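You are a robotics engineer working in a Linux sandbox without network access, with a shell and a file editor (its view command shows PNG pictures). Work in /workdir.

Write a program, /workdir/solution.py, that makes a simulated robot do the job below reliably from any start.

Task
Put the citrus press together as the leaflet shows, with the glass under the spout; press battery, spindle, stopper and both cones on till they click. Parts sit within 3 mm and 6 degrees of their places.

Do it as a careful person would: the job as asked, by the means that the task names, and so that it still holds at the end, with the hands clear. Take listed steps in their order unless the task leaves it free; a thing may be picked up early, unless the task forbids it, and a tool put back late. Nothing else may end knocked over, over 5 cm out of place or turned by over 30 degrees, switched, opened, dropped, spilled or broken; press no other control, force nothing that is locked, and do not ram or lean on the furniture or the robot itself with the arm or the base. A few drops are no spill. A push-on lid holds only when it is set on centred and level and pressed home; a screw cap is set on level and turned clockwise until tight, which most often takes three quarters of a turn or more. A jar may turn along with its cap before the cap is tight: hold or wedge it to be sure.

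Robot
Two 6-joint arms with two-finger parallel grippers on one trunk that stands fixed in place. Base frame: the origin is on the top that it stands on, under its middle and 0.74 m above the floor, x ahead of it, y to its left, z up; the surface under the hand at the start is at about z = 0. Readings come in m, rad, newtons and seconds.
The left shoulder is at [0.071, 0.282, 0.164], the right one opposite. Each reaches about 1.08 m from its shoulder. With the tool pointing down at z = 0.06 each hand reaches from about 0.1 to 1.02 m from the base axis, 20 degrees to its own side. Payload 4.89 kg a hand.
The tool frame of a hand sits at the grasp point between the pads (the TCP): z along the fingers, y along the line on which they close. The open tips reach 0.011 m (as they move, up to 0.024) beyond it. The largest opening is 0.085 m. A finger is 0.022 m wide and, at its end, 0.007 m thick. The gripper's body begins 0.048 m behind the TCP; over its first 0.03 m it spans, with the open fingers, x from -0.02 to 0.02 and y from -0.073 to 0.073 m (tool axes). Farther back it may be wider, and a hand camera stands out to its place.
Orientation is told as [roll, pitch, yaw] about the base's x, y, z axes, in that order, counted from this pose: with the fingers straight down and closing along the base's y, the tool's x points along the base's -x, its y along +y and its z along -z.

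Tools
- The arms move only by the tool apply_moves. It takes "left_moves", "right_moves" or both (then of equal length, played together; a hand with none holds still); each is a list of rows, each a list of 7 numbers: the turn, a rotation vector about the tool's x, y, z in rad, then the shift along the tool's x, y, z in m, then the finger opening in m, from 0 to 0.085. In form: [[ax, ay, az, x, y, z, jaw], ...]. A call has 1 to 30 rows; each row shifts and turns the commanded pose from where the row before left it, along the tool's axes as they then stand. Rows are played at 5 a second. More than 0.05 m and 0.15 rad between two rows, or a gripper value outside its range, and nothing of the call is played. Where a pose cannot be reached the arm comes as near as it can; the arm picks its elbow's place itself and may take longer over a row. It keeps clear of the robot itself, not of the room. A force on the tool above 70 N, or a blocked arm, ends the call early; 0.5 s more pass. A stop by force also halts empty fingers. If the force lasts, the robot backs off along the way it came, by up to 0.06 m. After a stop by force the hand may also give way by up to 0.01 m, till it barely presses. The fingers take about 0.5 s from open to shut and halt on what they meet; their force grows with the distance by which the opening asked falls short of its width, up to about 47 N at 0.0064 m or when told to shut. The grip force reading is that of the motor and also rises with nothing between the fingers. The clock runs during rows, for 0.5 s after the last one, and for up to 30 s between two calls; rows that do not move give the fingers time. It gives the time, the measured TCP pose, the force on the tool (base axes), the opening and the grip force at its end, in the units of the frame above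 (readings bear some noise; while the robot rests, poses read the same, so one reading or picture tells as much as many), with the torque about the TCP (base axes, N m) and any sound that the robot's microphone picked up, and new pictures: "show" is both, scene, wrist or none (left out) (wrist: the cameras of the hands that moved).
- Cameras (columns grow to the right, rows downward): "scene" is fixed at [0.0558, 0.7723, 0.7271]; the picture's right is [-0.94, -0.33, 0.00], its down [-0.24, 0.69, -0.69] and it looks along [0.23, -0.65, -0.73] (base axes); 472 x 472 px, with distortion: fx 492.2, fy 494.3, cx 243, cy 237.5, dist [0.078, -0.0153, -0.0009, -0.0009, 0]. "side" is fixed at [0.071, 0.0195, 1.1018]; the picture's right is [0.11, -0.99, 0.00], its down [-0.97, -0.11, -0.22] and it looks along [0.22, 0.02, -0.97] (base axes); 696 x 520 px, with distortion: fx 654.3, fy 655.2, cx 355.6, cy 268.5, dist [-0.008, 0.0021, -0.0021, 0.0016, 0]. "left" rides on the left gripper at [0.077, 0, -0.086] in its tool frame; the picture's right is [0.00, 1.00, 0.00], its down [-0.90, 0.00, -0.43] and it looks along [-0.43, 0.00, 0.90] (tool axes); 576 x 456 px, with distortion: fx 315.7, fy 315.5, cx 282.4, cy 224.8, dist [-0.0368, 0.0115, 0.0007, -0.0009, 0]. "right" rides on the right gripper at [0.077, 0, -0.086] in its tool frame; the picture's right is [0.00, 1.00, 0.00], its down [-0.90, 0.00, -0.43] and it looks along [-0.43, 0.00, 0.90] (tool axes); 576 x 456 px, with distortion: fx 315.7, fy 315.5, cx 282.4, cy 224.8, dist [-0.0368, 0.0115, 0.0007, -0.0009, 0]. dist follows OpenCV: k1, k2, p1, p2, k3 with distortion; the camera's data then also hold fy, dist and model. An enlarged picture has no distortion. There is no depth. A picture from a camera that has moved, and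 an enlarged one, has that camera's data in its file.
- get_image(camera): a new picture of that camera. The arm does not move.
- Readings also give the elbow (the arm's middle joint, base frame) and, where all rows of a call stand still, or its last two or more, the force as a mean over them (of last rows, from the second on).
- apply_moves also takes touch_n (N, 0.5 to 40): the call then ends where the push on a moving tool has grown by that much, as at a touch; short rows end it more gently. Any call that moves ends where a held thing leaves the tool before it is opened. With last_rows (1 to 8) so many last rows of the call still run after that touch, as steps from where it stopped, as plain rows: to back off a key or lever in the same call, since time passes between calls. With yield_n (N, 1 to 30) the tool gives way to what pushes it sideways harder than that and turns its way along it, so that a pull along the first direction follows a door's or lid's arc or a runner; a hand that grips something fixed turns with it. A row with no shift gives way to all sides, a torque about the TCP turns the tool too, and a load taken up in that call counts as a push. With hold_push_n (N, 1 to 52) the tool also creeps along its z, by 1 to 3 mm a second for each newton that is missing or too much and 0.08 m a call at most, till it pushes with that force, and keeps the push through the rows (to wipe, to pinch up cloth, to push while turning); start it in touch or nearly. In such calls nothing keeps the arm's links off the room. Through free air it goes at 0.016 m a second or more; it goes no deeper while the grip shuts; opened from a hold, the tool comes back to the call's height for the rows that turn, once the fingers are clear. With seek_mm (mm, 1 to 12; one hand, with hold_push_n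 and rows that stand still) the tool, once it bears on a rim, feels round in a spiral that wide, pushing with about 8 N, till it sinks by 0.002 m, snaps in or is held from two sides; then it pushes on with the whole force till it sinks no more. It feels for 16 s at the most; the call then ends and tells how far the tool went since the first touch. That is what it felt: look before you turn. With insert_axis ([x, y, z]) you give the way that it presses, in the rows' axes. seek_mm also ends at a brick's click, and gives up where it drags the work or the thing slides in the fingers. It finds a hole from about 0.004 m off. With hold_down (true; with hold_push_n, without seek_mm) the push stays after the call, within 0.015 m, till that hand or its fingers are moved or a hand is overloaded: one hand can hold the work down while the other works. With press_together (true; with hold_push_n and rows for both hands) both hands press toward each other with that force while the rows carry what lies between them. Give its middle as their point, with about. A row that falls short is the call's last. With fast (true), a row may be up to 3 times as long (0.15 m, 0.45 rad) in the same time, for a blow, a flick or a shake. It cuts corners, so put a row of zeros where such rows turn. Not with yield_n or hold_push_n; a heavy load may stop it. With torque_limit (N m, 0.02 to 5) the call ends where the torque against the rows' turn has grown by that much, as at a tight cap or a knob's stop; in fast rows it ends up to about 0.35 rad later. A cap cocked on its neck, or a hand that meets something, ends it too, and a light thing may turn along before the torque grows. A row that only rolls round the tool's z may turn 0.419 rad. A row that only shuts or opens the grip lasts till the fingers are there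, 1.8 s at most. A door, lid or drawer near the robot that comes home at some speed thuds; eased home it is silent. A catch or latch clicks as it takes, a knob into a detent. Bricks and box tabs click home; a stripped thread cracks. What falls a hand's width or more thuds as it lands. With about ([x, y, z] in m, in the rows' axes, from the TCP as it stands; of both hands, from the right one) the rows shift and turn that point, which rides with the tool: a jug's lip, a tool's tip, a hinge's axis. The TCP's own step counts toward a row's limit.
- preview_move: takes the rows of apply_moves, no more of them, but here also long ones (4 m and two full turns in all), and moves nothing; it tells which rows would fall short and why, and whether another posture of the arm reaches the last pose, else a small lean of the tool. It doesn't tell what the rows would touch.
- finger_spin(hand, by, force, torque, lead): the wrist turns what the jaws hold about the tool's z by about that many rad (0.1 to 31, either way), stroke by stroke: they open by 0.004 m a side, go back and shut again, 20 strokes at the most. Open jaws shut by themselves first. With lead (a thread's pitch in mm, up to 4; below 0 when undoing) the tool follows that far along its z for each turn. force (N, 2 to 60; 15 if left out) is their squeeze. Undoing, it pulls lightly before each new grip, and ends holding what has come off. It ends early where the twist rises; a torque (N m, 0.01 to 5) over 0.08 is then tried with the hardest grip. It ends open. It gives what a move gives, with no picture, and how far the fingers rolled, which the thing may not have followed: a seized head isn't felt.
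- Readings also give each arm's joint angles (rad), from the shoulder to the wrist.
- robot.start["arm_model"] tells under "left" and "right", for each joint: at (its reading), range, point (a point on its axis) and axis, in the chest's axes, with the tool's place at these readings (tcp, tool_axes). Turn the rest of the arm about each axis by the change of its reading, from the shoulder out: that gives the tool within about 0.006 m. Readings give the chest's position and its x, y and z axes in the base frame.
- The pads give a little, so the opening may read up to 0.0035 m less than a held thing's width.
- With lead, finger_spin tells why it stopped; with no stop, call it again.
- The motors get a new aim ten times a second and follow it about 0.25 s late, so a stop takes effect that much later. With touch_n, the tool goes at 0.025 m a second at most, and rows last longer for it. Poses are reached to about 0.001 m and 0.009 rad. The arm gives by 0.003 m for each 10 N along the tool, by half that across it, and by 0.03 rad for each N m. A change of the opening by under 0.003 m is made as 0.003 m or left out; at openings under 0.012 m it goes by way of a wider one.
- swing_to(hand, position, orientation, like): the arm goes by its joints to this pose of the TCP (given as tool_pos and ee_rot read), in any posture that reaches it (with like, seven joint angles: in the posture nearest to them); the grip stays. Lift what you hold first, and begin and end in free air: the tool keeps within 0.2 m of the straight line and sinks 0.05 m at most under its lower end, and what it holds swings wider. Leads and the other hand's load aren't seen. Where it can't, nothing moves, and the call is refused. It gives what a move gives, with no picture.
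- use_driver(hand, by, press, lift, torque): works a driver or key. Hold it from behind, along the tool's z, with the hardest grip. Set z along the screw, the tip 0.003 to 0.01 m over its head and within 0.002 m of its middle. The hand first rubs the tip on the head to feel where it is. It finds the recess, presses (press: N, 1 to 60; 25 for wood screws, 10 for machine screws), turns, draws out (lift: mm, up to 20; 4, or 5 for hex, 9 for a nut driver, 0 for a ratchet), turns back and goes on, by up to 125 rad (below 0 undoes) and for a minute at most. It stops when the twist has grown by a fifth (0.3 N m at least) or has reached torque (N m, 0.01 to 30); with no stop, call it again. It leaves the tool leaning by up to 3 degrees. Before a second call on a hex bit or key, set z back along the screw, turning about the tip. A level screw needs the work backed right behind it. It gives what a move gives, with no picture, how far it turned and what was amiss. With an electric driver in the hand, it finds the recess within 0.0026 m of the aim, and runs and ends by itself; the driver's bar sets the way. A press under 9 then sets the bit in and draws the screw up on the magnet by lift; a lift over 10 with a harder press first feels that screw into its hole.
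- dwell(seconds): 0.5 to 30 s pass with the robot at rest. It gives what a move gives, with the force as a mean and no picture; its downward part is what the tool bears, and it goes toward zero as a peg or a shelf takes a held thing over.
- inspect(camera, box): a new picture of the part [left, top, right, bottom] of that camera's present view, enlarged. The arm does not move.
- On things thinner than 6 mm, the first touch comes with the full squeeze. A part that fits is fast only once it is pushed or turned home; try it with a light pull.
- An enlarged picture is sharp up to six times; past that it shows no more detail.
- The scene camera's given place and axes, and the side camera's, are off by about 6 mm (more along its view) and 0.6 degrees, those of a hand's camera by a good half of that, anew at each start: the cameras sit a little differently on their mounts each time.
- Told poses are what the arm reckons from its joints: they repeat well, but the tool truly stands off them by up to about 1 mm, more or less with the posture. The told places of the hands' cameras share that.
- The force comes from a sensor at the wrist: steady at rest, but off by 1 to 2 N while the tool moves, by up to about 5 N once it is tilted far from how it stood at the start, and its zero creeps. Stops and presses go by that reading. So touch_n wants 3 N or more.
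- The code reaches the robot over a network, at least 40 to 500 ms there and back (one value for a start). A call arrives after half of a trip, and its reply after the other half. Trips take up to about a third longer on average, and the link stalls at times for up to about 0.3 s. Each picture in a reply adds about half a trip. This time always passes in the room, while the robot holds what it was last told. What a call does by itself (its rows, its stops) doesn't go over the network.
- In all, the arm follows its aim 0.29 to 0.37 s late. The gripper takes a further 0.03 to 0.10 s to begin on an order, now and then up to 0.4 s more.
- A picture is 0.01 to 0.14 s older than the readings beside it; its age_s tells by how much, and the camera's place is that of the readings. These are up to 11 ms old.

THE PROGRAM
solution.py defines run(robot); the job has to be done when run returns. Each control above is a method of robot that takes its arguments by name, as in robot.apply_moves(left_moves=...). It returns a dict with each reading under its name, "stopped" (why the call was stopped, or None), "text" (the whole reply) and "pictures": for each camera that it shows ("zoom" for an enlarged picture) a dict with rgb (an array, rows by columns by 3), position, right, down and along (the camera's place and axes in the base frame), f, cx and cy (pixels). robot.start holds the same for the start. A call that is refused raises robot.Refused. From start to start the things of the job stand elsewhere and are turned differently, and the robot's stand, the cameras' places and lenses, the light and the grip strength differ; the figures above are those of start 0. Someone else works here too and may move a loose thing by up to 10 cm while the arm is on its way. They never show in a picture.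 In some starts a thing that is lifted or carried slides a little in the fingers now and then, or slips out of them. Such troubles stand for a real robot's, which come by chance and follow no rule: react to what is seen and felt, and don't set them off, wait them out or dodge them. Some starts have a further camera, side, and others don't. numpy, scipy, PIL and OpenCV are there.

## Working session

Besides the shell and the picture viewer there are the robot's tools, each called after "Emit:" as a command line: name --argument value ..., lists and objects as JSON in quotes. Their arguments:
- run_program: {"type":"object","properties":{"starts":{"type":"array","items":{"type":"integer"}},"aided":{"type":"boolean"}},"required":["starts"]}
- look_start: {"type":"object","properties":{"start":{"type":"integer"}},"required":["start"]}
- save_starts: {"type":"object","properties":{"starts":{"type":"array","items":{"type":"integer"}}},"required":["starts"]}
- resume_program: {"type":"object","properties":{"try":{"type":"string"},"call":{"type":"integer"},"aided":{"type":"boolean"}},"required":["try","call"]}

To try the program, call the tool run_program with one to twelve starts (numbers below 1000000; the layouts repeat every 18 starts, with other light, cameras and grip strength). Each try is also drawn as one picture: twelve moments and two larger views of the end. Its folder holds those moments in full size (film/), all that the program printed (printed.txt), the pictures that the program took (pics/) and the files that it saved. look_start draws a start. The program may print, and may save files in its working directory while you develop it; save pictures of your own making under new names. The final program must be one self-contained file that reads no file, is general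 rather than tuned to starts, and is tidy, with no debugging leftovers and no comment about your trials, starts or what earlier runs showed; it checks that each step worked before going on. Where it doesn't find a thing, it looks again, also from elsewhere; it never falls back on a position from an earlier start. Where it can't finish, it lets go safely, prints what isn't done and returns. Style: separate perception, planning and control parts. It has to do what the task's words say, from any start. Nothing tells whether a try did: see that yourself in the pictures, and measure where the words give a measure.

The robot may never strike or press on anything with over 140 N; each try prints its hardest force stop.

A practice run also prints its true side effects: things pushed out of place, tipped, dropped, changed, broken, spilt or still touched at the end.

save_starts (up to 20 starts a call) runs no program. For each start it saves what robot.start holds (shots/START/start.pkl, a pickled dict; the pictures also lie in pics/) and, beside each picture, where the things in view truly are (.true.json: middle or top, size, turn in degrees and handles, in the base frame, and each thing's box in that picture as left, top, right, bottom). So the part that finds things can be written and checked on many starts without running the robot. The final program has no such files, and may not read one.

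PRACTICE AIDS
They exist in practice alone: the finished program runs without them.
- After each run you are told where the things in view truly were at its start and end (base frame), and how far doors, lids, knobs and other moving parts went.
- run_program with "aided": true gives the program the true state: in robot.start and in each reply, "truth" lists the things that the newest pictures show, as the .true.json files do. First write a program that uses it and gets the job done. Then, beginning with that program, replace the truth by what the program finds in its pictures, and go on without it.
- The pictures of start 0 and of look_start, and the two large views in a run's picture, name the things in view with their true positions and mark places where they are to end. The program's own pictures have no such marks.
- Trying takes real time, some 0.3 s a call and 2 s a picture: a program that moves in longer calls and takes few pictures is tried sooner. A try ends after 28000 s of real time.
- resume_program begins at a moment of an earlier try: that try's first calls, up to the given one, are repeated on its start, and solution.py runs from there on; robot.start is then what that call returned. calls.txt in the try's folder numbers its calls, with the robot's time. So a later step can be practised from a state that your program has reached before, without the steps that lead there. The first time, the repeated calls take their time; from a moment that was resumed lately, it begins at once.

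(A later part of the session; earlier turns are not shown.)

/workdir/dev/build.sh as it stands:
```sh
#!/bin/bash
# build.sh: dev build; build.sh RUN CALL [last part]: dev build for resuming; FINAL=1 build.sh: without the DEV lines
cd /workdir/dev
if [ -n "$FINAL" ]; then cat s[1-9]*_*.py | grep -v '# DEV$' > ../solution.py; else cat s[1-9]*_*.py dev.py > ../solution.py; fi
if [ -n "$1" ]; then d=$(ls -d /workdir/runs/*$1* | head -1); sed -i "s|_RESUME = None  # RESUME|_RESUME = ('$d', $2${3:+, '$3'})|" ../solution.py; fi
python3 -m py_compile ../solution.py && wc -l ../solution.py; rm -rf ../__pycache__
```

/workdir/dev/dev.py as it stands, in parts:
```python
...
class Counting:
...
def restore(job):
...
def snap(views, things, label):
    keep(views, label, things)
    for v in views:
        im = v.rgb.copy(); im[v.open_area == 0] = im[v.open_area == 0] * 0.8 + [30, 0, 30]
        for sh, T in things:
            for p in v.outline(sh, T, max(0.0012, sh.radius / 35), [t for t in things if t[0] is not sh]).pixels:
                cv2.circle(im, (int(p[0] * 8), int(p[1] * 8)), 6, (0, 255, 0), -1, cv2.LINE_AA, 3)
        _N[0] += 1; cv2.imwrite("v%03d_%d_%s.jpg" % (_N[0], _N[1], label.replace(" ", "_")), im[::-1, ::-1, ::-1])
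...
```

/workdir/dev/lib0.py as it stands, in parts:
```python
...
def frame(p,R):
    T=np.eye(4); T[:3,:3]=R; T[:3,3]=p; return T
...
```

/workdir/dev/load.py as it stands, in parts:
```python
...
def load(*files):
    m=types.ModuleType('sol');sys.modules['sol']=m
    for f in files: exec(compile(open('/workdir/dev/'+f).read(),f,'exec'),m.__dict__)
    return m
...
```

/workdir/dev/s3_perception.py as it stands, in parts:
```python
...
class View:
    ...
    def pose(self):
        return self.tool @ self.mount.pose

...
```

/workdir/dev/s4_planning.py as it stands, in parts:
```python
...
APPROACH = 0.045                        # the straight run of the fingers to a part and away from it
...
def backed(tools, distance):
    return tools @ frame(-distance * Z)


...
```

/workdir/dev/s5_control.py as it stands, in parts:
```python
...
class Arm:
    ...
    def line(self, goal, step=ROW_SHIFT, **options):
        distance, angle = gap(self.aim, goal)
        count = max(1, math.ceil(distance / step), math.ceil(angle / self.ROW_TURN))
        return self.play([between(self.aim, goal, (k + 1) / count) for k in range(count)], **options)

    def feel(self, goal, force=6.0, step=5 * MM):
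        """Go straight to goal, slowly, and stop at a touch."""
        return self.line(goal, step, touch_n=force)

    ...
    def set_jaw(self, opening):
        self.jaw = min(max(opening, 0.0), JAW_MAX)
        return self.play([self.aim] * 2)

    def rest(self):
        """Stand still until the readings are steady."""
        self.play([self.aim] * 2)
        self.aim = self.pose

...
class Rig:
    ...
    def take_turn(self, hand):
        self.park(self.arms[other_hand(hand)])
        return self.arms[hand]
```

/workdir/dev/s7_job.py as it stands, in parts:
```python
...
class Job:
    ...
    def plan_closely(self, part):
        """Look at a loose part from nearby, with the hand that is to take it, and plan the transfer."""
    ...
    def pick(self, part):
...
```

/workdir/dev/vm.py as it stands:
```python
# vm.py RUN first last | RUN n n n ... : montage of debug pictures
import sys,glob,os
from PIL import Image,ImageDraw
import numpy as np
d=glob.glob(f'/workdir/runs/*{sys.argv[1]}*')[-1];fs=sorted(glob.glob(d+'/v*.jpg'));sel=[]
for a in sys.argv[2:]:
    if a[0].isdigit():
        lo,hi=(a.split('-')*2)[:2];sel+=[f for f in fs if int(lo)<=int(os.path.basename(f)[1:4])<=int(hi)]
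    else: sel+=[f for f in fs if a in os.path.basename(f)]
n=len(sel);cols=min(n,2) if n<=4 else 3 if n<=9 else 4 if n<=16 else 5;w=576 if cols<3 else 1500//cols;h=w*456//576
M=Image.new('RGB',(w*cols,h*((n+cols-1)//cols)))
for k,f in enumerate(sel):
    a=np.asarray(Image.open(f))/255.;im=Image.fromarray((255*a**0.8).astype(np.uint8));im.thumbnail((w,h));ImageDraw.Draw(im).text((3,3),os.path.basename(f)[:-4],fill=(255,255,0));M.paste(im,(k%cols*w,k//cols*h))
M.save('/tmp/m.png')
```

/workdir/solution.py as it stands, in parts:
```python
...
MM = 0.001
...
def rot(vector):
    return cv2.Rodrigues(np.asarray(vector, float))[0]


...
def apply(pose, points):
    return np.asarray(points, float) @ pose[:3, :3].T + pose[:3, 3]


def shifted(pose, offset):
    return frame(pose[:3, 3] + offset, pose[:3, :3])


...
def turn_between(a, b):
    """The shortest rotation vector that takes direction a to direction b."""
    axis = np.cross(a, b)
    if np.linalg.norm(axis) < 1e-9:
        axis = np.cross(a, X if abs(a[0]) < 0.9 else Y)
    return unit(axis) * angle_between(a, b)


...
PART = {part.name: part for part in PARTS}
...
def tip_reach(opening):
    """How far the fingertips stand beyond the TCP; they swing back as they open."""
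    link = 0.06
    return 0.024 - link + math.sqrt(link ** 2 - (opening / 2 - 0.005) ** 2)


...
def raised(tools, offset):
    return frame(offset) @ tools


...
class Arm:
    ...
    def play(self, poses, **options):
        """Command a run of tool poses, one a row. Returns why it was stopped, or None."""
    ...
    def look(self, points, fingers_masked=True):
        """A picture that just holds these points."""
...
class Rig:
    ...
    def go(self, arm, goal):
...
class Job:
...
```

```bash
cd /workdir/runs; awk '$1>=174 && $1<=191' 014_start44/trace.txt | cut -c1-170; echo; awk '($1>=198 && $1<=204)||($1>=288 && $1<=299)' 014_start42/trace.txt | cut -c1-170; ls 014_start44 | grep seal | head -8; ../dev/r ../dev/vm.py 014_start44 _175_ _181_ _184_ _189_
```

```text
174 right 2 {} jaw 53.0 open 53.3 grip 0 pos [244.4 409.   78.9] err [ 0.65 -0.5   0.16] F [-0.6 -0.4  0.4] 
176 right 10 {'touch_n': 6.0} jaw 53.0 open 53.3 grip 0 pos [237.  409.1  34. ] err [ 0.22 -0.61 -0.47] F [-0.2  0.1 -0.2] 
177 right 2 {} jaw 28.0 open 28.8 grip 2 pos [237.1 409.6  34.6] err [ 0.32 -0.11  0.13] F [0.4 1.2 1.5] 
178 right 5 {} jaw 28.0 open 28.8 grip 2 pos [236.6 408.9  94.3] err [-0.18 -0.81 -0.17] F [0.2 0.5 0.3] 
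179 right 17 {} jaw 28.0 open 28.8 grip 2 pos [312.2  83.2 192.8] err [1.84 0.34 1.19] F [ 0.8  0.1 -0.3] 
180 right 2 {} jaw 28.0 open 28.8 grip 2 pos [312.   83.5 192.7] err [1.64 0.64 1.09] F [0.4 0.2 0. ] 
182 right 10 {'touch_n': 6.0} jaw 28.0 open 28.4 grip 0 pos [310.   84.8 143.9] err [ 0.18 -0.49 -0.15] F [ 0.2 -0.5  0.1] 
183 right 2 {} jaw 28.0 open 28.4 grip 0 pos [310.   84.8 143.9] err [ 0.18 -0.49 -0.15] F [ 0.3 -0.7  0.1] 
185 right 2 {} jaw 28.0 open 28.4 grip 0 pos [310.2  84.9 161.4] err [ 0.2   0.1  -0.21] F [-0.2  0.6 -0.6] 
186 right 3 {} jaw 28.0 open 28.4 grip 0 pos [310.2  83.  191.7] err [-0.16  0.14  0.09] F [ 0.   0.  -0.3] 
187 right 2 {} jaw 28.0 open 28.4 grip 0 pos [315.2  93.5 195.3] err [-0.11  0.61 -0.37] F [-0.5 -0.2 -0.4] 
188 right 2 {} jaw 28.0 open 28.4 grip 0 pos [315.2  93.1 195.8] err [-0.11  0.21  0.13] F [ 0.  -0.3  0.4] 
190 right 1 {} jaw 28.0 open 28.4 grip 0 pos [315.2  93.1 195.7] err [ 0.   0.  -0.1] F [-0.5 -0.4  0.5] 
191 right 1 {} jaw 28.0 open 28.4 grip 0 pos [315.2  93.1 195.8] err [-0.11  0.21  0.13] F [-0.3 -0.2  0.8] 

199 left 9 {'touch_n': 6.0} jaw 53.0 open 53.1 grip 0 pos [150.7 195.7  24.2] err [-0.24  0.07  0.5 ] F [0.3 0.1 0.2] {'head pan, tilt': [0.112, 0.927]}
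200 left 2 {} jaw 28.0 open 28.7 grip 1 pos [150.8 195.3  25.2] err [-0.14 -0.33  1.5 ] F [0.3 0.3 2. ] {'head pan, tilt': [0.112, 0.927]}
201 left 5 {} jaw 28.0 open 28.4 grip 0 pos [150.5 195.7  84.5] err [-0.44  0.07  0.8 ] F [-0.3 -0.2 -0.7] {'head pan, tilt': [0.112, 0.927]}
202 left 8 {} jaw 28.0 open 28.4 grip 0 pos [310.2   8.5 189.7] err [-0.75 -0.79  0.52] F [-0.3  0.  -0.4] {'head pan, tilt': [0.112, 0.927]}
203 left 2 {} jaw 28.0 open 28.4 grip 0 pos [310.3   8.8 188.6] err [-0.65 -0.49 -0.58] F [ 0.   0.3 -0.4] {'head pan, tilt': [0.112, 0.927]}
289 left 9 {'touch_n': 6.0} jaw 53.0 open 53.1 grip 0 pos [124.8 160.7  24.1] err [ 0.18 -0.45 -0.63] F [-0.2 -0.2 -0.4] {'head pan, tilt': [0.112, 0.927]}
290 left 2 {} jaw 28.0 open 28.7 grip 1 pos [124.7 160.7  24.1] err [ 0.08 -0.45 -0.63] F [-0.1  0.   0. ] {'head pan, tilt': [0.112, 0.927]}
291 left 5 {} jaw 28.0 open 28.7 grip 1 pos [124.7 161.1  84.2] err [ 0.08 -0.05 -0.53] F [-0.2  0.2 -0.8] {'head pan, tilt': [0.112, 0.927]}
292 left 7 {} jaw 28.0 open 28.7 grip 1 pos [308.6  11.9 189.7] err [ 0.21  0.5  -0.78] F [ 0.4  0.4 -0.6] {'head pan, tilt': [0.112, 0.927]}
293 left 2 {} jaw 28.0 open 28.7 grip 1 pos [308.5  12.  189.6] err [ 0.11  0.6  -0.88] F [ 0.2  0.2 -0.2] {'head pan, tilt': [0.112, 0.927]}
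295 left 10 {'touch_n': 6.0} jaw 28.0 open 38.0 grip 51 pos [309.2  10.6 140.6] err [ 0.44 -0.64  0.08] F [-0.5 -0.3 -0.2] {'head pan, tilt': [0.112, 0.927]}
296 left 2 {} jaw 28.0 open 38.0 grip 50 pos [309.2  10.6 140.5] err [ 0.44 -0.64 -0.02] F [-0.4 -0.1 -0.2] {'head pan, tilt': [0.112, 0.927]}
298 left 2 {} jaw 28.0 open 38.0 grip 50 pos [309.1  10.7 160.5] err [-0.1   0.1   0.02] F [ 0.2  0.4 -1. ] {'head pan, tilt': [0.112, 0.927]}
299 left 3 {} jaw 28.0 open 28.7 grip 0 pos [307.7  12.3 190.8] err [-0.69  0.9   0.32] F [-0.2 -0.1 -1.2] {'stopped': 'stopped in row 3 (left hand): the held thing left 
v031_172_seal_ring_look.jpg
v032_172_seal_ring_look.jpg
v033_175_seal_ring_pre.jpg
v034_181_seal_ring_hover.jpg
v035_184_seal_ring_hover.jpg
v037_201_seal_ring_search.jpg
v038_201_seal_ring_search.jpg
v039_201_seal_ring_search.jpg
```

View /tmp/m.png

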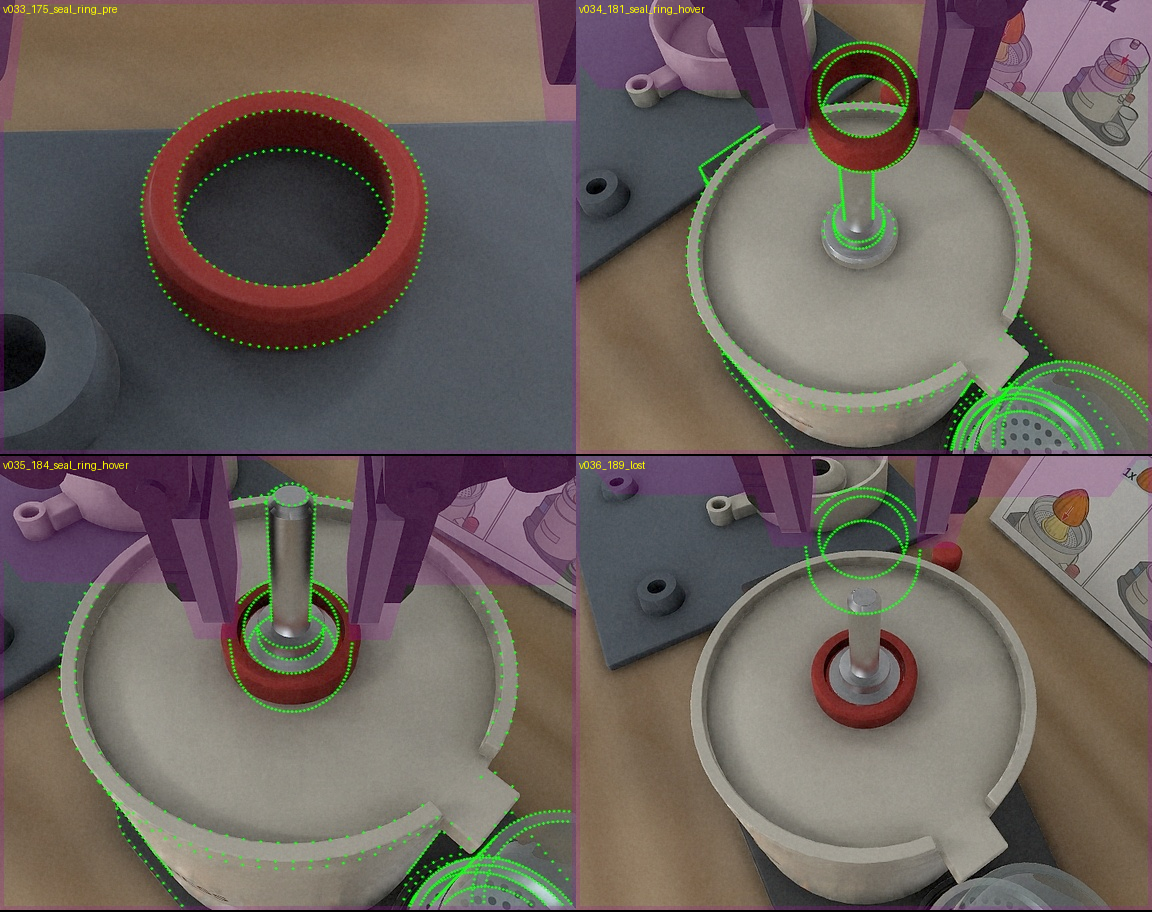

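```bash
cd /workdir/dev; sed -i 's|dev.py > ../solution.py|dev.py $X > ../solution.py|' build.sh; grep '@' ../runs/014_start42/log.txt | awk '{printf $1" "}'; cat > x1.py <<'E'

def run(robot):
    robot = Counting(robot); job = Job(robot); restore(job)
    arm = job.rig.loaded; load = arm.load; w = job.world
    job.rig.go(arm, raised(load.transfer.place, 0.065 * Z))
    for k in range(62, -3, -3):
        arm.play([raised(load.transfer.place, k * MM * Z), raised(load.transfer.place, k * MM * Z)], **({} if k > 8 else {"touch_n": 6}))
        print(k, "%.1f %.0f" % (arm.opening / MM, arm.squeeze), end=" | ")
        if k in (56, 41, 26, 11):
            v = arm.look(apply(arm.pose @ load.in_tool, load.shape.points)); snap([v], [], "h%d" % k)
E
X=x1.py ./build.sh 014_start42 291
```

```text
4 45 57 68 80 91 103 113 119 132 142 148 161 171 180 189 201 206 215 252 265 270 279 291 299 308 321 330 342 348 357 370 379 392 401 414 2183 ../solution.py
```

Emit:
resume_program --try "014_start42" --call 291

```text
start 42: the program ran to its end; ended at 572 s after 31 calls; force stops 0; side effects: citrus seal is still touched; picture: runs/015_start42/film.png
truly, at the start (base frame, m): citrus press base middle [0.289, 0.019, 0.053], turned 157.0 degrees; drip dish middle [0.211, -0.3, 0.014], turned -163.0 degrees; juice glass middle [0.396, -0.386, 0.044], turned -47.0 degrees; seal ring middle [0.211, 0.224, 0.01], turned 0.0 degrees; juice collector middle [0.381, 0.291, 0.025], turned -176.0 degrees; pulp sieve middle [0.297, 0.415, 0.022], turned -176.0 degrees; dust cover middle [0.402, -0.191, 0.039], turned -90.0 degrees; battery middle [0.21, -0.193, 0.017], turned 180.0 degrees; drive spindle middle [0.283, 0.315, 0.016], turned 32.0 degrees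; spout stopper middle [0.388, 0.156, 0.012], turned -3.0 degrees; small cone middle [0.225, -0.394, 0.027], turned -94.0 degrees; large cone middle [0.304, -0.301, 0.032], turned 174.0 degrees; citrus press leaflet middle [0.598, 0.1, 0.133], turned -88.0 degrees; citrus press parts board middle [0.34, -0.277, 0.004], turned -90.0 degrees; citrus press parts board middle [0.336, 0.343, 0.011], turned -86.0 degrees
truly, at the end (base frame, m): citrus press base middle [0.289, 0.019, 0.053], turned 157.0 degrees; drip dish middle [0.216, 0.05, 0.019], turned -51.0 degrees; juice glass middle [0.215, 0.05, 0.051], turned -20.0 degrees; seal ring middle [0.309, 0.011, 0.106], turned -39.0 degrees; juice collector middle [0.381, 0.291, 0.025], turned -176.0 degrees; pulp sieve middle [0.297, 0.415, 0.022], turned -176.0 degrees; dust cover middle [0.402, -0.191, 0.039], turned -90.0 degrees; battery middle [0.379, -0.018, 0.047], turned -22.0 degrees; drive spindle middle [0.309, 0.011, 0.119], turned 40.0 degrees; spout stopper middle [0.388, 0.156, 0.012], turned -3.0 degrees; small cone middle [0.225, -0.394, 0.027], turned -93.0 degrees; large cone middle [0.304, -0.301, 0.032], turned 174.0 degrees; citrus press leaflet middle [0.598, 0.1, 0.133], turned -88.0 degrees; citrus press parts board middle [0.34, -0.277, 0.004], turned -90.0 degrees; citrus press parts board middle [0.336, 0.343, 0.011], turned -86.0 degrees
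62 28.7 1 | 59 28.7 1 | 56 28.7 1 | 53 28.7 2 | 50 28.7 1 | 47 28.7 1 | 44 36.3 32 | 41 38.0 51 | 38 38.0 51 | 35 38.0 51 | 32 38.0 51 | 29 38.0 51 | 26 38.0 51 | 23 38.0 51 | 20 38.0 51 | 17 38.0 51 | 14 38.0 51 | 11 38.0 51 | 8 38.0 50 | 5 38.0 50 | 2 38.0 51 | -1 38.0 51 |
```

```bash
cd /workdir/dev; cat > x1.py <<'E'

def run(robot):
    robot = Counting(robot); job = Job(robot); restore(job); w = job.world; part = PART["seal ring"]
    t = job.plan_closely(part); arm = job.rig.take_turn(t.hand); pose = w.loose[part.name]
    axes = rot(turn_between(t.pick[:3, 2], -Z)) @ t.pick[:3, :3]
    tool = frame(pose[:3, 3] + (tip_reach(0.053) + 0.03) * Z, axes); arm.jaw = 0.053
    job.rig.go(arm, tool); arm.rest()
    arm.feel(shifted(tool, -0.036 * Z), 4, 2 * MM)
    floor = arm.pose[2, 3] - tip_reach(0.053); print("floor %.1f, ring z %.1f" % (floor / MM, pose[2, 3] / MM), arm.force)
    low = frame([*tool[:2, 3], floor + tip_reach(0.028) + 0.0012], axes)
    arm.line(low); arm.rest(); print("tips", (arm.pose[2, 3] - tip_reach(0.028) - floor) / MM)
    for o in (36, 32, 28, 24, 20, 14):
        arm.set_jaw(0.045); arm.set_jaw(o * MM); a = (arm.opening / MM, arm.squeeze, arm.force[2])
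        arm.line(shifted(low, 0.008 * Z), 0.004); arm.rest()
        v = arm.look(apply(pose, part.shape.points)); snap([v], [], "o%d" % o)
        print(o, "%.1f %.0f F%.1f" % a, "lifted %.1f %.0f" % (arm.opening / MM, arm.squeeze))
        arm.line(low, 0.004)
    arm.set_jaw(0.05)
E
X=x1.py ./build.sh 014_start44 166
```

```text
2191 ../solution.py
```

Emit:
resume_program --try "014_start44" --call 166

```text
start 44: the program ran to its end; ended at 393 s after 54 calls; force stops 0; side effects: none; picture: runs/016_start44/film.png
truly, at the start (base frame, m): citrus press base middle [0.311, 0.065, 0.053], turned -90.0 degrees; drip dish middle [0.268, -0.252, 0.015], turned -90.0 degrees; juice glass middle [0.462, -0.337, 0.044], turned 169.0 degrees; seal ring middle [0.234, 0.41, 0.013], turned 98.0 degrees; juice collector middle [0.378, 0.302, 0.025], turned 179.0 degrees; pulp sieve middle [0.446, 0.465, 0.022], turned 143.0 degrees; dust cover middle [0.402, -0.141, 0.039], turned -90.0 degrees; battery middle [0.221, -0.337, 0.018], turned -143.0 degrees; drive spindle middle [0.246, 0.479, 0.016], turned -87.0 degrees; spout stopper middle [0.431, 0.178, 0.012], turned -124.0 degrees; small cone middle [0.222, -0.144, 0.027], turned -110.0 degrees; large cone middle [0.365, -0.242, 0.032], turned -90.0 degrees; citrus press leaflet middle [0.59, -0.007, 0.133], turned -89.0 degrees; citrus press parts board middle [0.337, 0.358, 0.011], turned -91.0 degrees
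truly, at the end (base frame, m): citrus press base middle [0.311, 0.065, 0.053], turned -90.0 degrees; drip dish middle [0.312, -0.014, 0.019], turned -11.0 degrees; juice glass middle [0.311, -0.014, 0.051], turned -120.0 degrees; seal ring middle [0.234, 0.427, 0.013], turned 108.0 degrees; juice collector middle [0.378, 0.305, 0.025], turned 178.0 degrees; pulp sieve middle [0.447, 0.467, 0.022], turned 142.0 degrees; dust cover middle [0.402, -0.141, 0.039], turned -90.0 degrees; battery middle [0.311, 0.162, 0.047], turned 90.0 degrees; drive spindle middle [0.311, 0.086, 0.119], turned -44.0 degrees; spout stopper middle [0.431, 0.178, 0.012], turned -124.0 degrees; small cone middle [0.222, -0.144, 0.027], turned -110.0 degrees; large cone middle [0.365, -0.242, 0.032], turned -90.0 degrees; citrus press parts board middle [0.338, 0.362, 0.011], turned -92.0 degrees
floor 8.5, ring z 9.0 [ 0.6 -0.5  0.9]
tips 1.2944630209254202
36 36.7 1 F0.2 lifted 36.4 0
32 32.8 1 F3.0 lifted 32.4 0
28 28.4 0 F2.3 lifted 28.4 0
24 23.8 0 F0.7 lifted 23.8 0
20 19.4 0 F0.8 lifted 19.4 0
14 13.7 0 F4.0 lifted 13.7 0
```

```bash
cd /workdir/dev; ./r vm.py 016_ _o
```

```text
(no output)
```

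View /tmp/m.png

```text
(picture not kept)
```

```bash
cd /workdir/runs; grep -v '@' 014_start42/log.txt | awk '/===== drip/{f=1} /===== glass/{f=0} f' | cut -c1-150; awk '$1>=77 && $1<=104 && /touch_n|jaw 56/' 014_start42/trace.txt | cut -c1-190 | sed "s/'head pan, tilt': [^]]*]//"; grep -v '@' 014_start44/log.txt | awk '/===== drip/{f=1} /===== glass/{f=0} f' | head -8| cut -c1-150;  ../dev/r ../dev/vm.py 014_start42 drip_dish_pre
```

```text
  68   134 ===== drip dish
  75   153 close look 0.71 [ 211.5 -299.9    5.1] tilt 12.7 yaw 0.0 d[-0.4  0.8 -2.2] r[0.8 0.4 0.1]
  75   153 plan left 3.9 w66 open 81 tilt 5/8 seat
  78   160 pre-grasp 0.68 d[ 1.5 -0.3  0.6] r[-0.  -0.   0.1]
  80   162 SETBACK the fingers met something
  86   172 close look 0.73 [ 211.6 -300.4    5.2] tilt 12.7 yaw 0.0 d[ 0.1 -0.5  0.1] r[-0.2 -0.  -0. ]
  86   172 plan left 3.9 w66 open 81 tilt 5/8 seat
  89   180 pre-grasp 0.68 d[1.3 0.5 0.6] r[-0.  -0.   0.3]
  91   183 SETBACK the fingers met something
  97   194 close look 0.73 [ 211.7 -300.3    5.3] tilt 12.8 yaw 0.0 d[0.1 0.1 0.1] r[-0.  -0.1 -0. ]
  97   194 plan left 4.8 w66 open 81 tilt 5/16 seat
 100   202 pre-grasp 0.70 d[1.2 0.1 0.4] r[ 0.  -0.   0.2]
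 106   213 in hand 0.64 223 d[ 0.4  0.  -0.4] r[ 0.1  0.2 -0. ]
 106   213 base 0.57 129 d[-1.2  0.7 -0.8] r[0.  0.  0.1]
 109   218 in hand 0.64 225 d[-0.1 -0.1  0.1] r[-0.2 -0.1  0.1]
 109   218 base 0.54 171 d[-0.4  0.5  0.1] r[0. 0. 0.]
 111   220 touch at [0.33 0.19 0.48] force [0.5 0.2 0.4]
 119   232 base 0.60 116 d[ 1.5 -2.3 -1.2] r[ 0.   0.  -0.1]
 119   232 seated 0.67 [101.   -0.7  11.8] tilt 0.1 yaw -0.0
79 left 10 {'touch_n': 6.0} jaw 81.0 open 81.2 grip 0 pos [ 207.  -301.2   77.8] err [-3.03 -0.96 48.39] F [-0.3 -0.3 -0.1] {}
90 left 10 {'touch_n': 6.0} jaw 81.0 open 81.2 grip 0 pos [ 207.5 -297.9   61.6] err [-2.34  1.94 32.07] F [-0.5 -0.1 -0.4] {}
101 left 9 {'touch_n': 6.0} jaw 81.0 open 81.2 grip 0 pos [ 211.9 -298.7   29.5] err [-0.06  0.23 -0.19] F [ 0.   0.2 -0.2] {}
102 left 2 {} jaw 56.0 open 66.0 grip 43 pos [ 212.  -298.7   30. ] err [0.04 0.23 0.31] F [-0.6 -0.1  0.6] {}
103 left 5 {} jaw 56.0 open 66.0 grip 43 pos [ 212.2 -299.1   90.7] err [ 0.24 -0.17  1.01] F [-0.8 -0.2 -0.6] {}
104 left 17 {} jaw 56.0 open 66.0 grip 43 pos [192.4  63.3 107.7] err [1.12 0.1  1.47] F [-0.3 -0.1 -1. ] {}
  68   138 ===== drip dish
  74   150 close look 0.64 [ 268.2 -251.9    8.6] tilt 0.0 yaw 0.0 d[-0.2  0.1  0.6] r[0. 0. 0.]
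  74   150 plan right 2.8 w66 open 81 tilt 0/0 seat
  77   155 pre-grasp 0.04 d[-0.3  0.9  0. ] r[-0.  0.  0.]
  77   155 SETBACK it isn't where it was
  87   171 search 0.71 [ 294.6 -207.9    8.6] tilt 0.0 yaw -0.0
  93   181 close look 0.74 [ 294.2 -207.5    8.8] tilt 0.0 yaw -0.0 d[-0.3  0.4  0.2] r[ 0.  0. -0.]
  93   181 plan right 2.7 w66 open 81 tilt 0/0 seat
```

View /tmp/m.png

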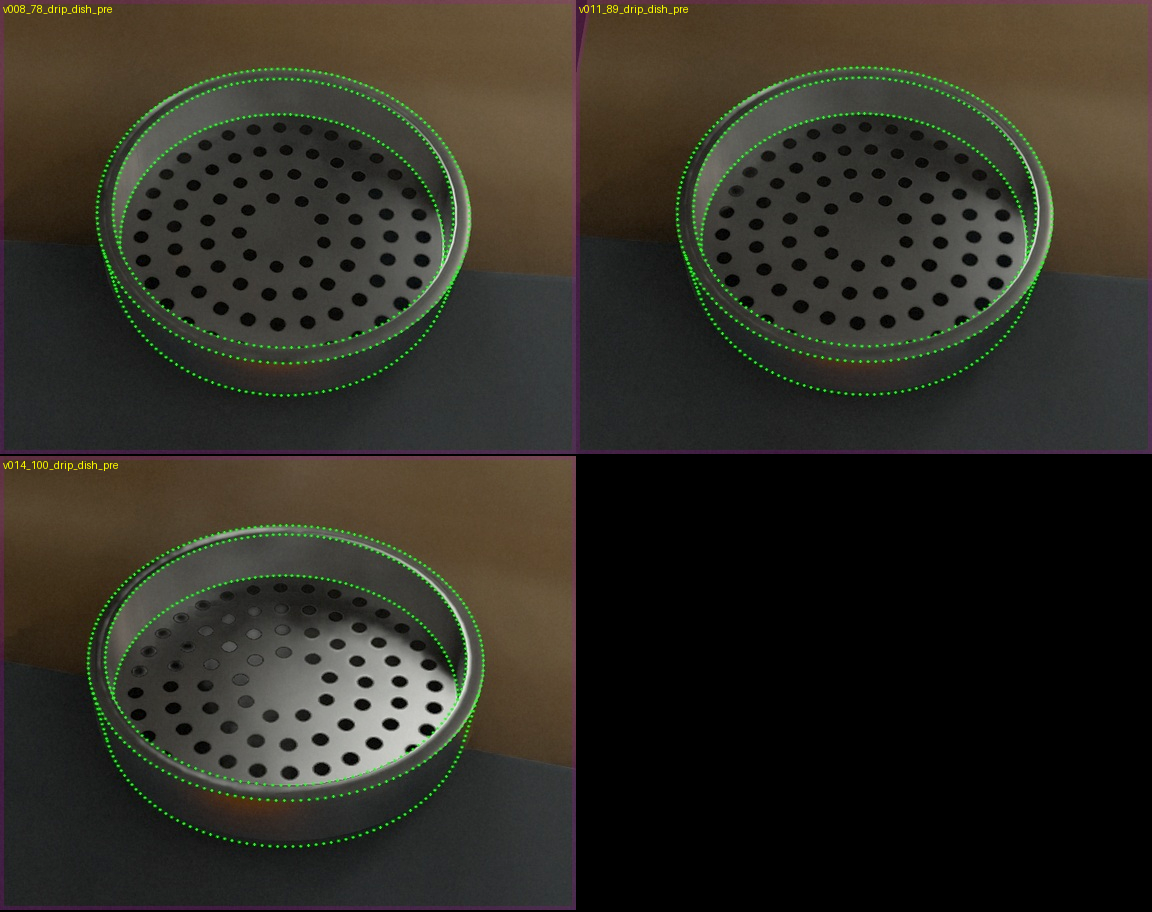

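```bash
cd /workdir/dev; cat > x1.py <<'E'

def run(robot):
    robot = Counting(robot); job = Job(robot); restore(job); w = job.world; part = PART["drip dish"]
    t = job.plan_closely(part); arm = job.rig.take_turn(t.hand); arm.jaw = t.opening
    job.rig.go(arm, backed(t.pick, APPROACH)); arm.rest()
    r = robot.preview_move(left_moves=[[0, 0, 0, 0, 0, 0.009, 0.081]] * 5)
    print({k: v for k, v in r.items() if k != "pictures"})
    print(arm.joints, job.rig.arms["right"].joints, t.pick)
E
X=x1.py ./build.sh 014_start42 68
```

```text
2181 ../solution.py
```

Emit:
resume_program --try "014_start42" --call 68

```text
start 42: the program crashed; ended at 159 s after 8 calls; force stops 0; side effects: none; picture: runs/017_start42/film.png
truly, at the start (base frame, m): citrus press base middle [0.289, 0.019, 0.053], turned 157.0 degrees; drip dish middle [0.211, -0.3, 0.014], turned -163.0 degrees; juice glass middle [0.396, -0.386, 0.044], turned -47.0 degrees; seal ring middle [0.211, 0.224, 0.01], turned 0.0 degrees; juice collector middle [0.381, 0.291, 0.025], turned -176.0 degrees; pulp sieve middle [0.297, 0.415, 0.022], turned -176.0 degrees; dust cover middle [0.402, -0.191, 0.039], turned -90.0 degrees; battery middle [0.21, -0.193, 0.017], turned 180.0 degrees; drive spindle middle [0.283, 0.315, 0.016], turned 32.0 degrees; spout stopper middle [0.388, 0.156, 0.012], turned -3.0 degrees; small cone middle [0.225, -0.394, 0.027], turned -94.0 degrees; large cone middle [0.304, -0.301, 0.032], turned 174.0 degrees; citrus press leaflet middle [0.598, 0.1, 0.133], turned -88.0 degrees; citrus press parts board middle [0.34, -0.277, 0.004], turned -90.0 degrees; citrus press parts board middle [0.336, 0.343, 0.011], turned -86.0 degrees
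truly, at the end (base frame, m): citrus press base middle [0.289, 0.019, 0.053], turned 157.0 degrees; drip dish middle [0.211, -0.3, 0.014], turned -163.0 degrees; juice glass middle [0.396, -0.386, 0.044], turned -47.0 degrees; seal ring middle [0.211, 0.224, 0.01], turned 0.0 degrees; juice collector middle [0.381, 0.291, 0.025], turned -176.0 degrees; pulp sieve middle [0.297, 0.415, 0.022], turned -176.0 degrees; dust cover middle [0.402, -0.191, 0.039], turned -90.0 degrees; battery middle [0.379, -0.018, 0.047], turned -22.0 degrees; drive spindle middle [0.283, 0.315, 0.016], turned 32.0 degrees; spout stopper middle [0.388, 0.156, 0.012], turned -3.0 degrees; small cone middle [0.225, -0.394, 0.027], turned -93.0 degrees; large cone middle [0.304, -0.301, 0.032], turned 174.0 degrees; citrus press parts board middle [0.34, -0.277, 0.004], turned -90.0 degrees
Traceback (most recent call last):
  File "solution.py", line 2178, in run
    job.rig.go(arm, backed(t.pick, APPROACH)); arm.rest()
    ~~~~~~~~~~^^^^^^^^^^^^^^^^^^^^^^^^^^^^^^^
  File "solution.py", line 1637, in go
    raise Setback(stop)
<run_path>.Setback: the arm fell short
```

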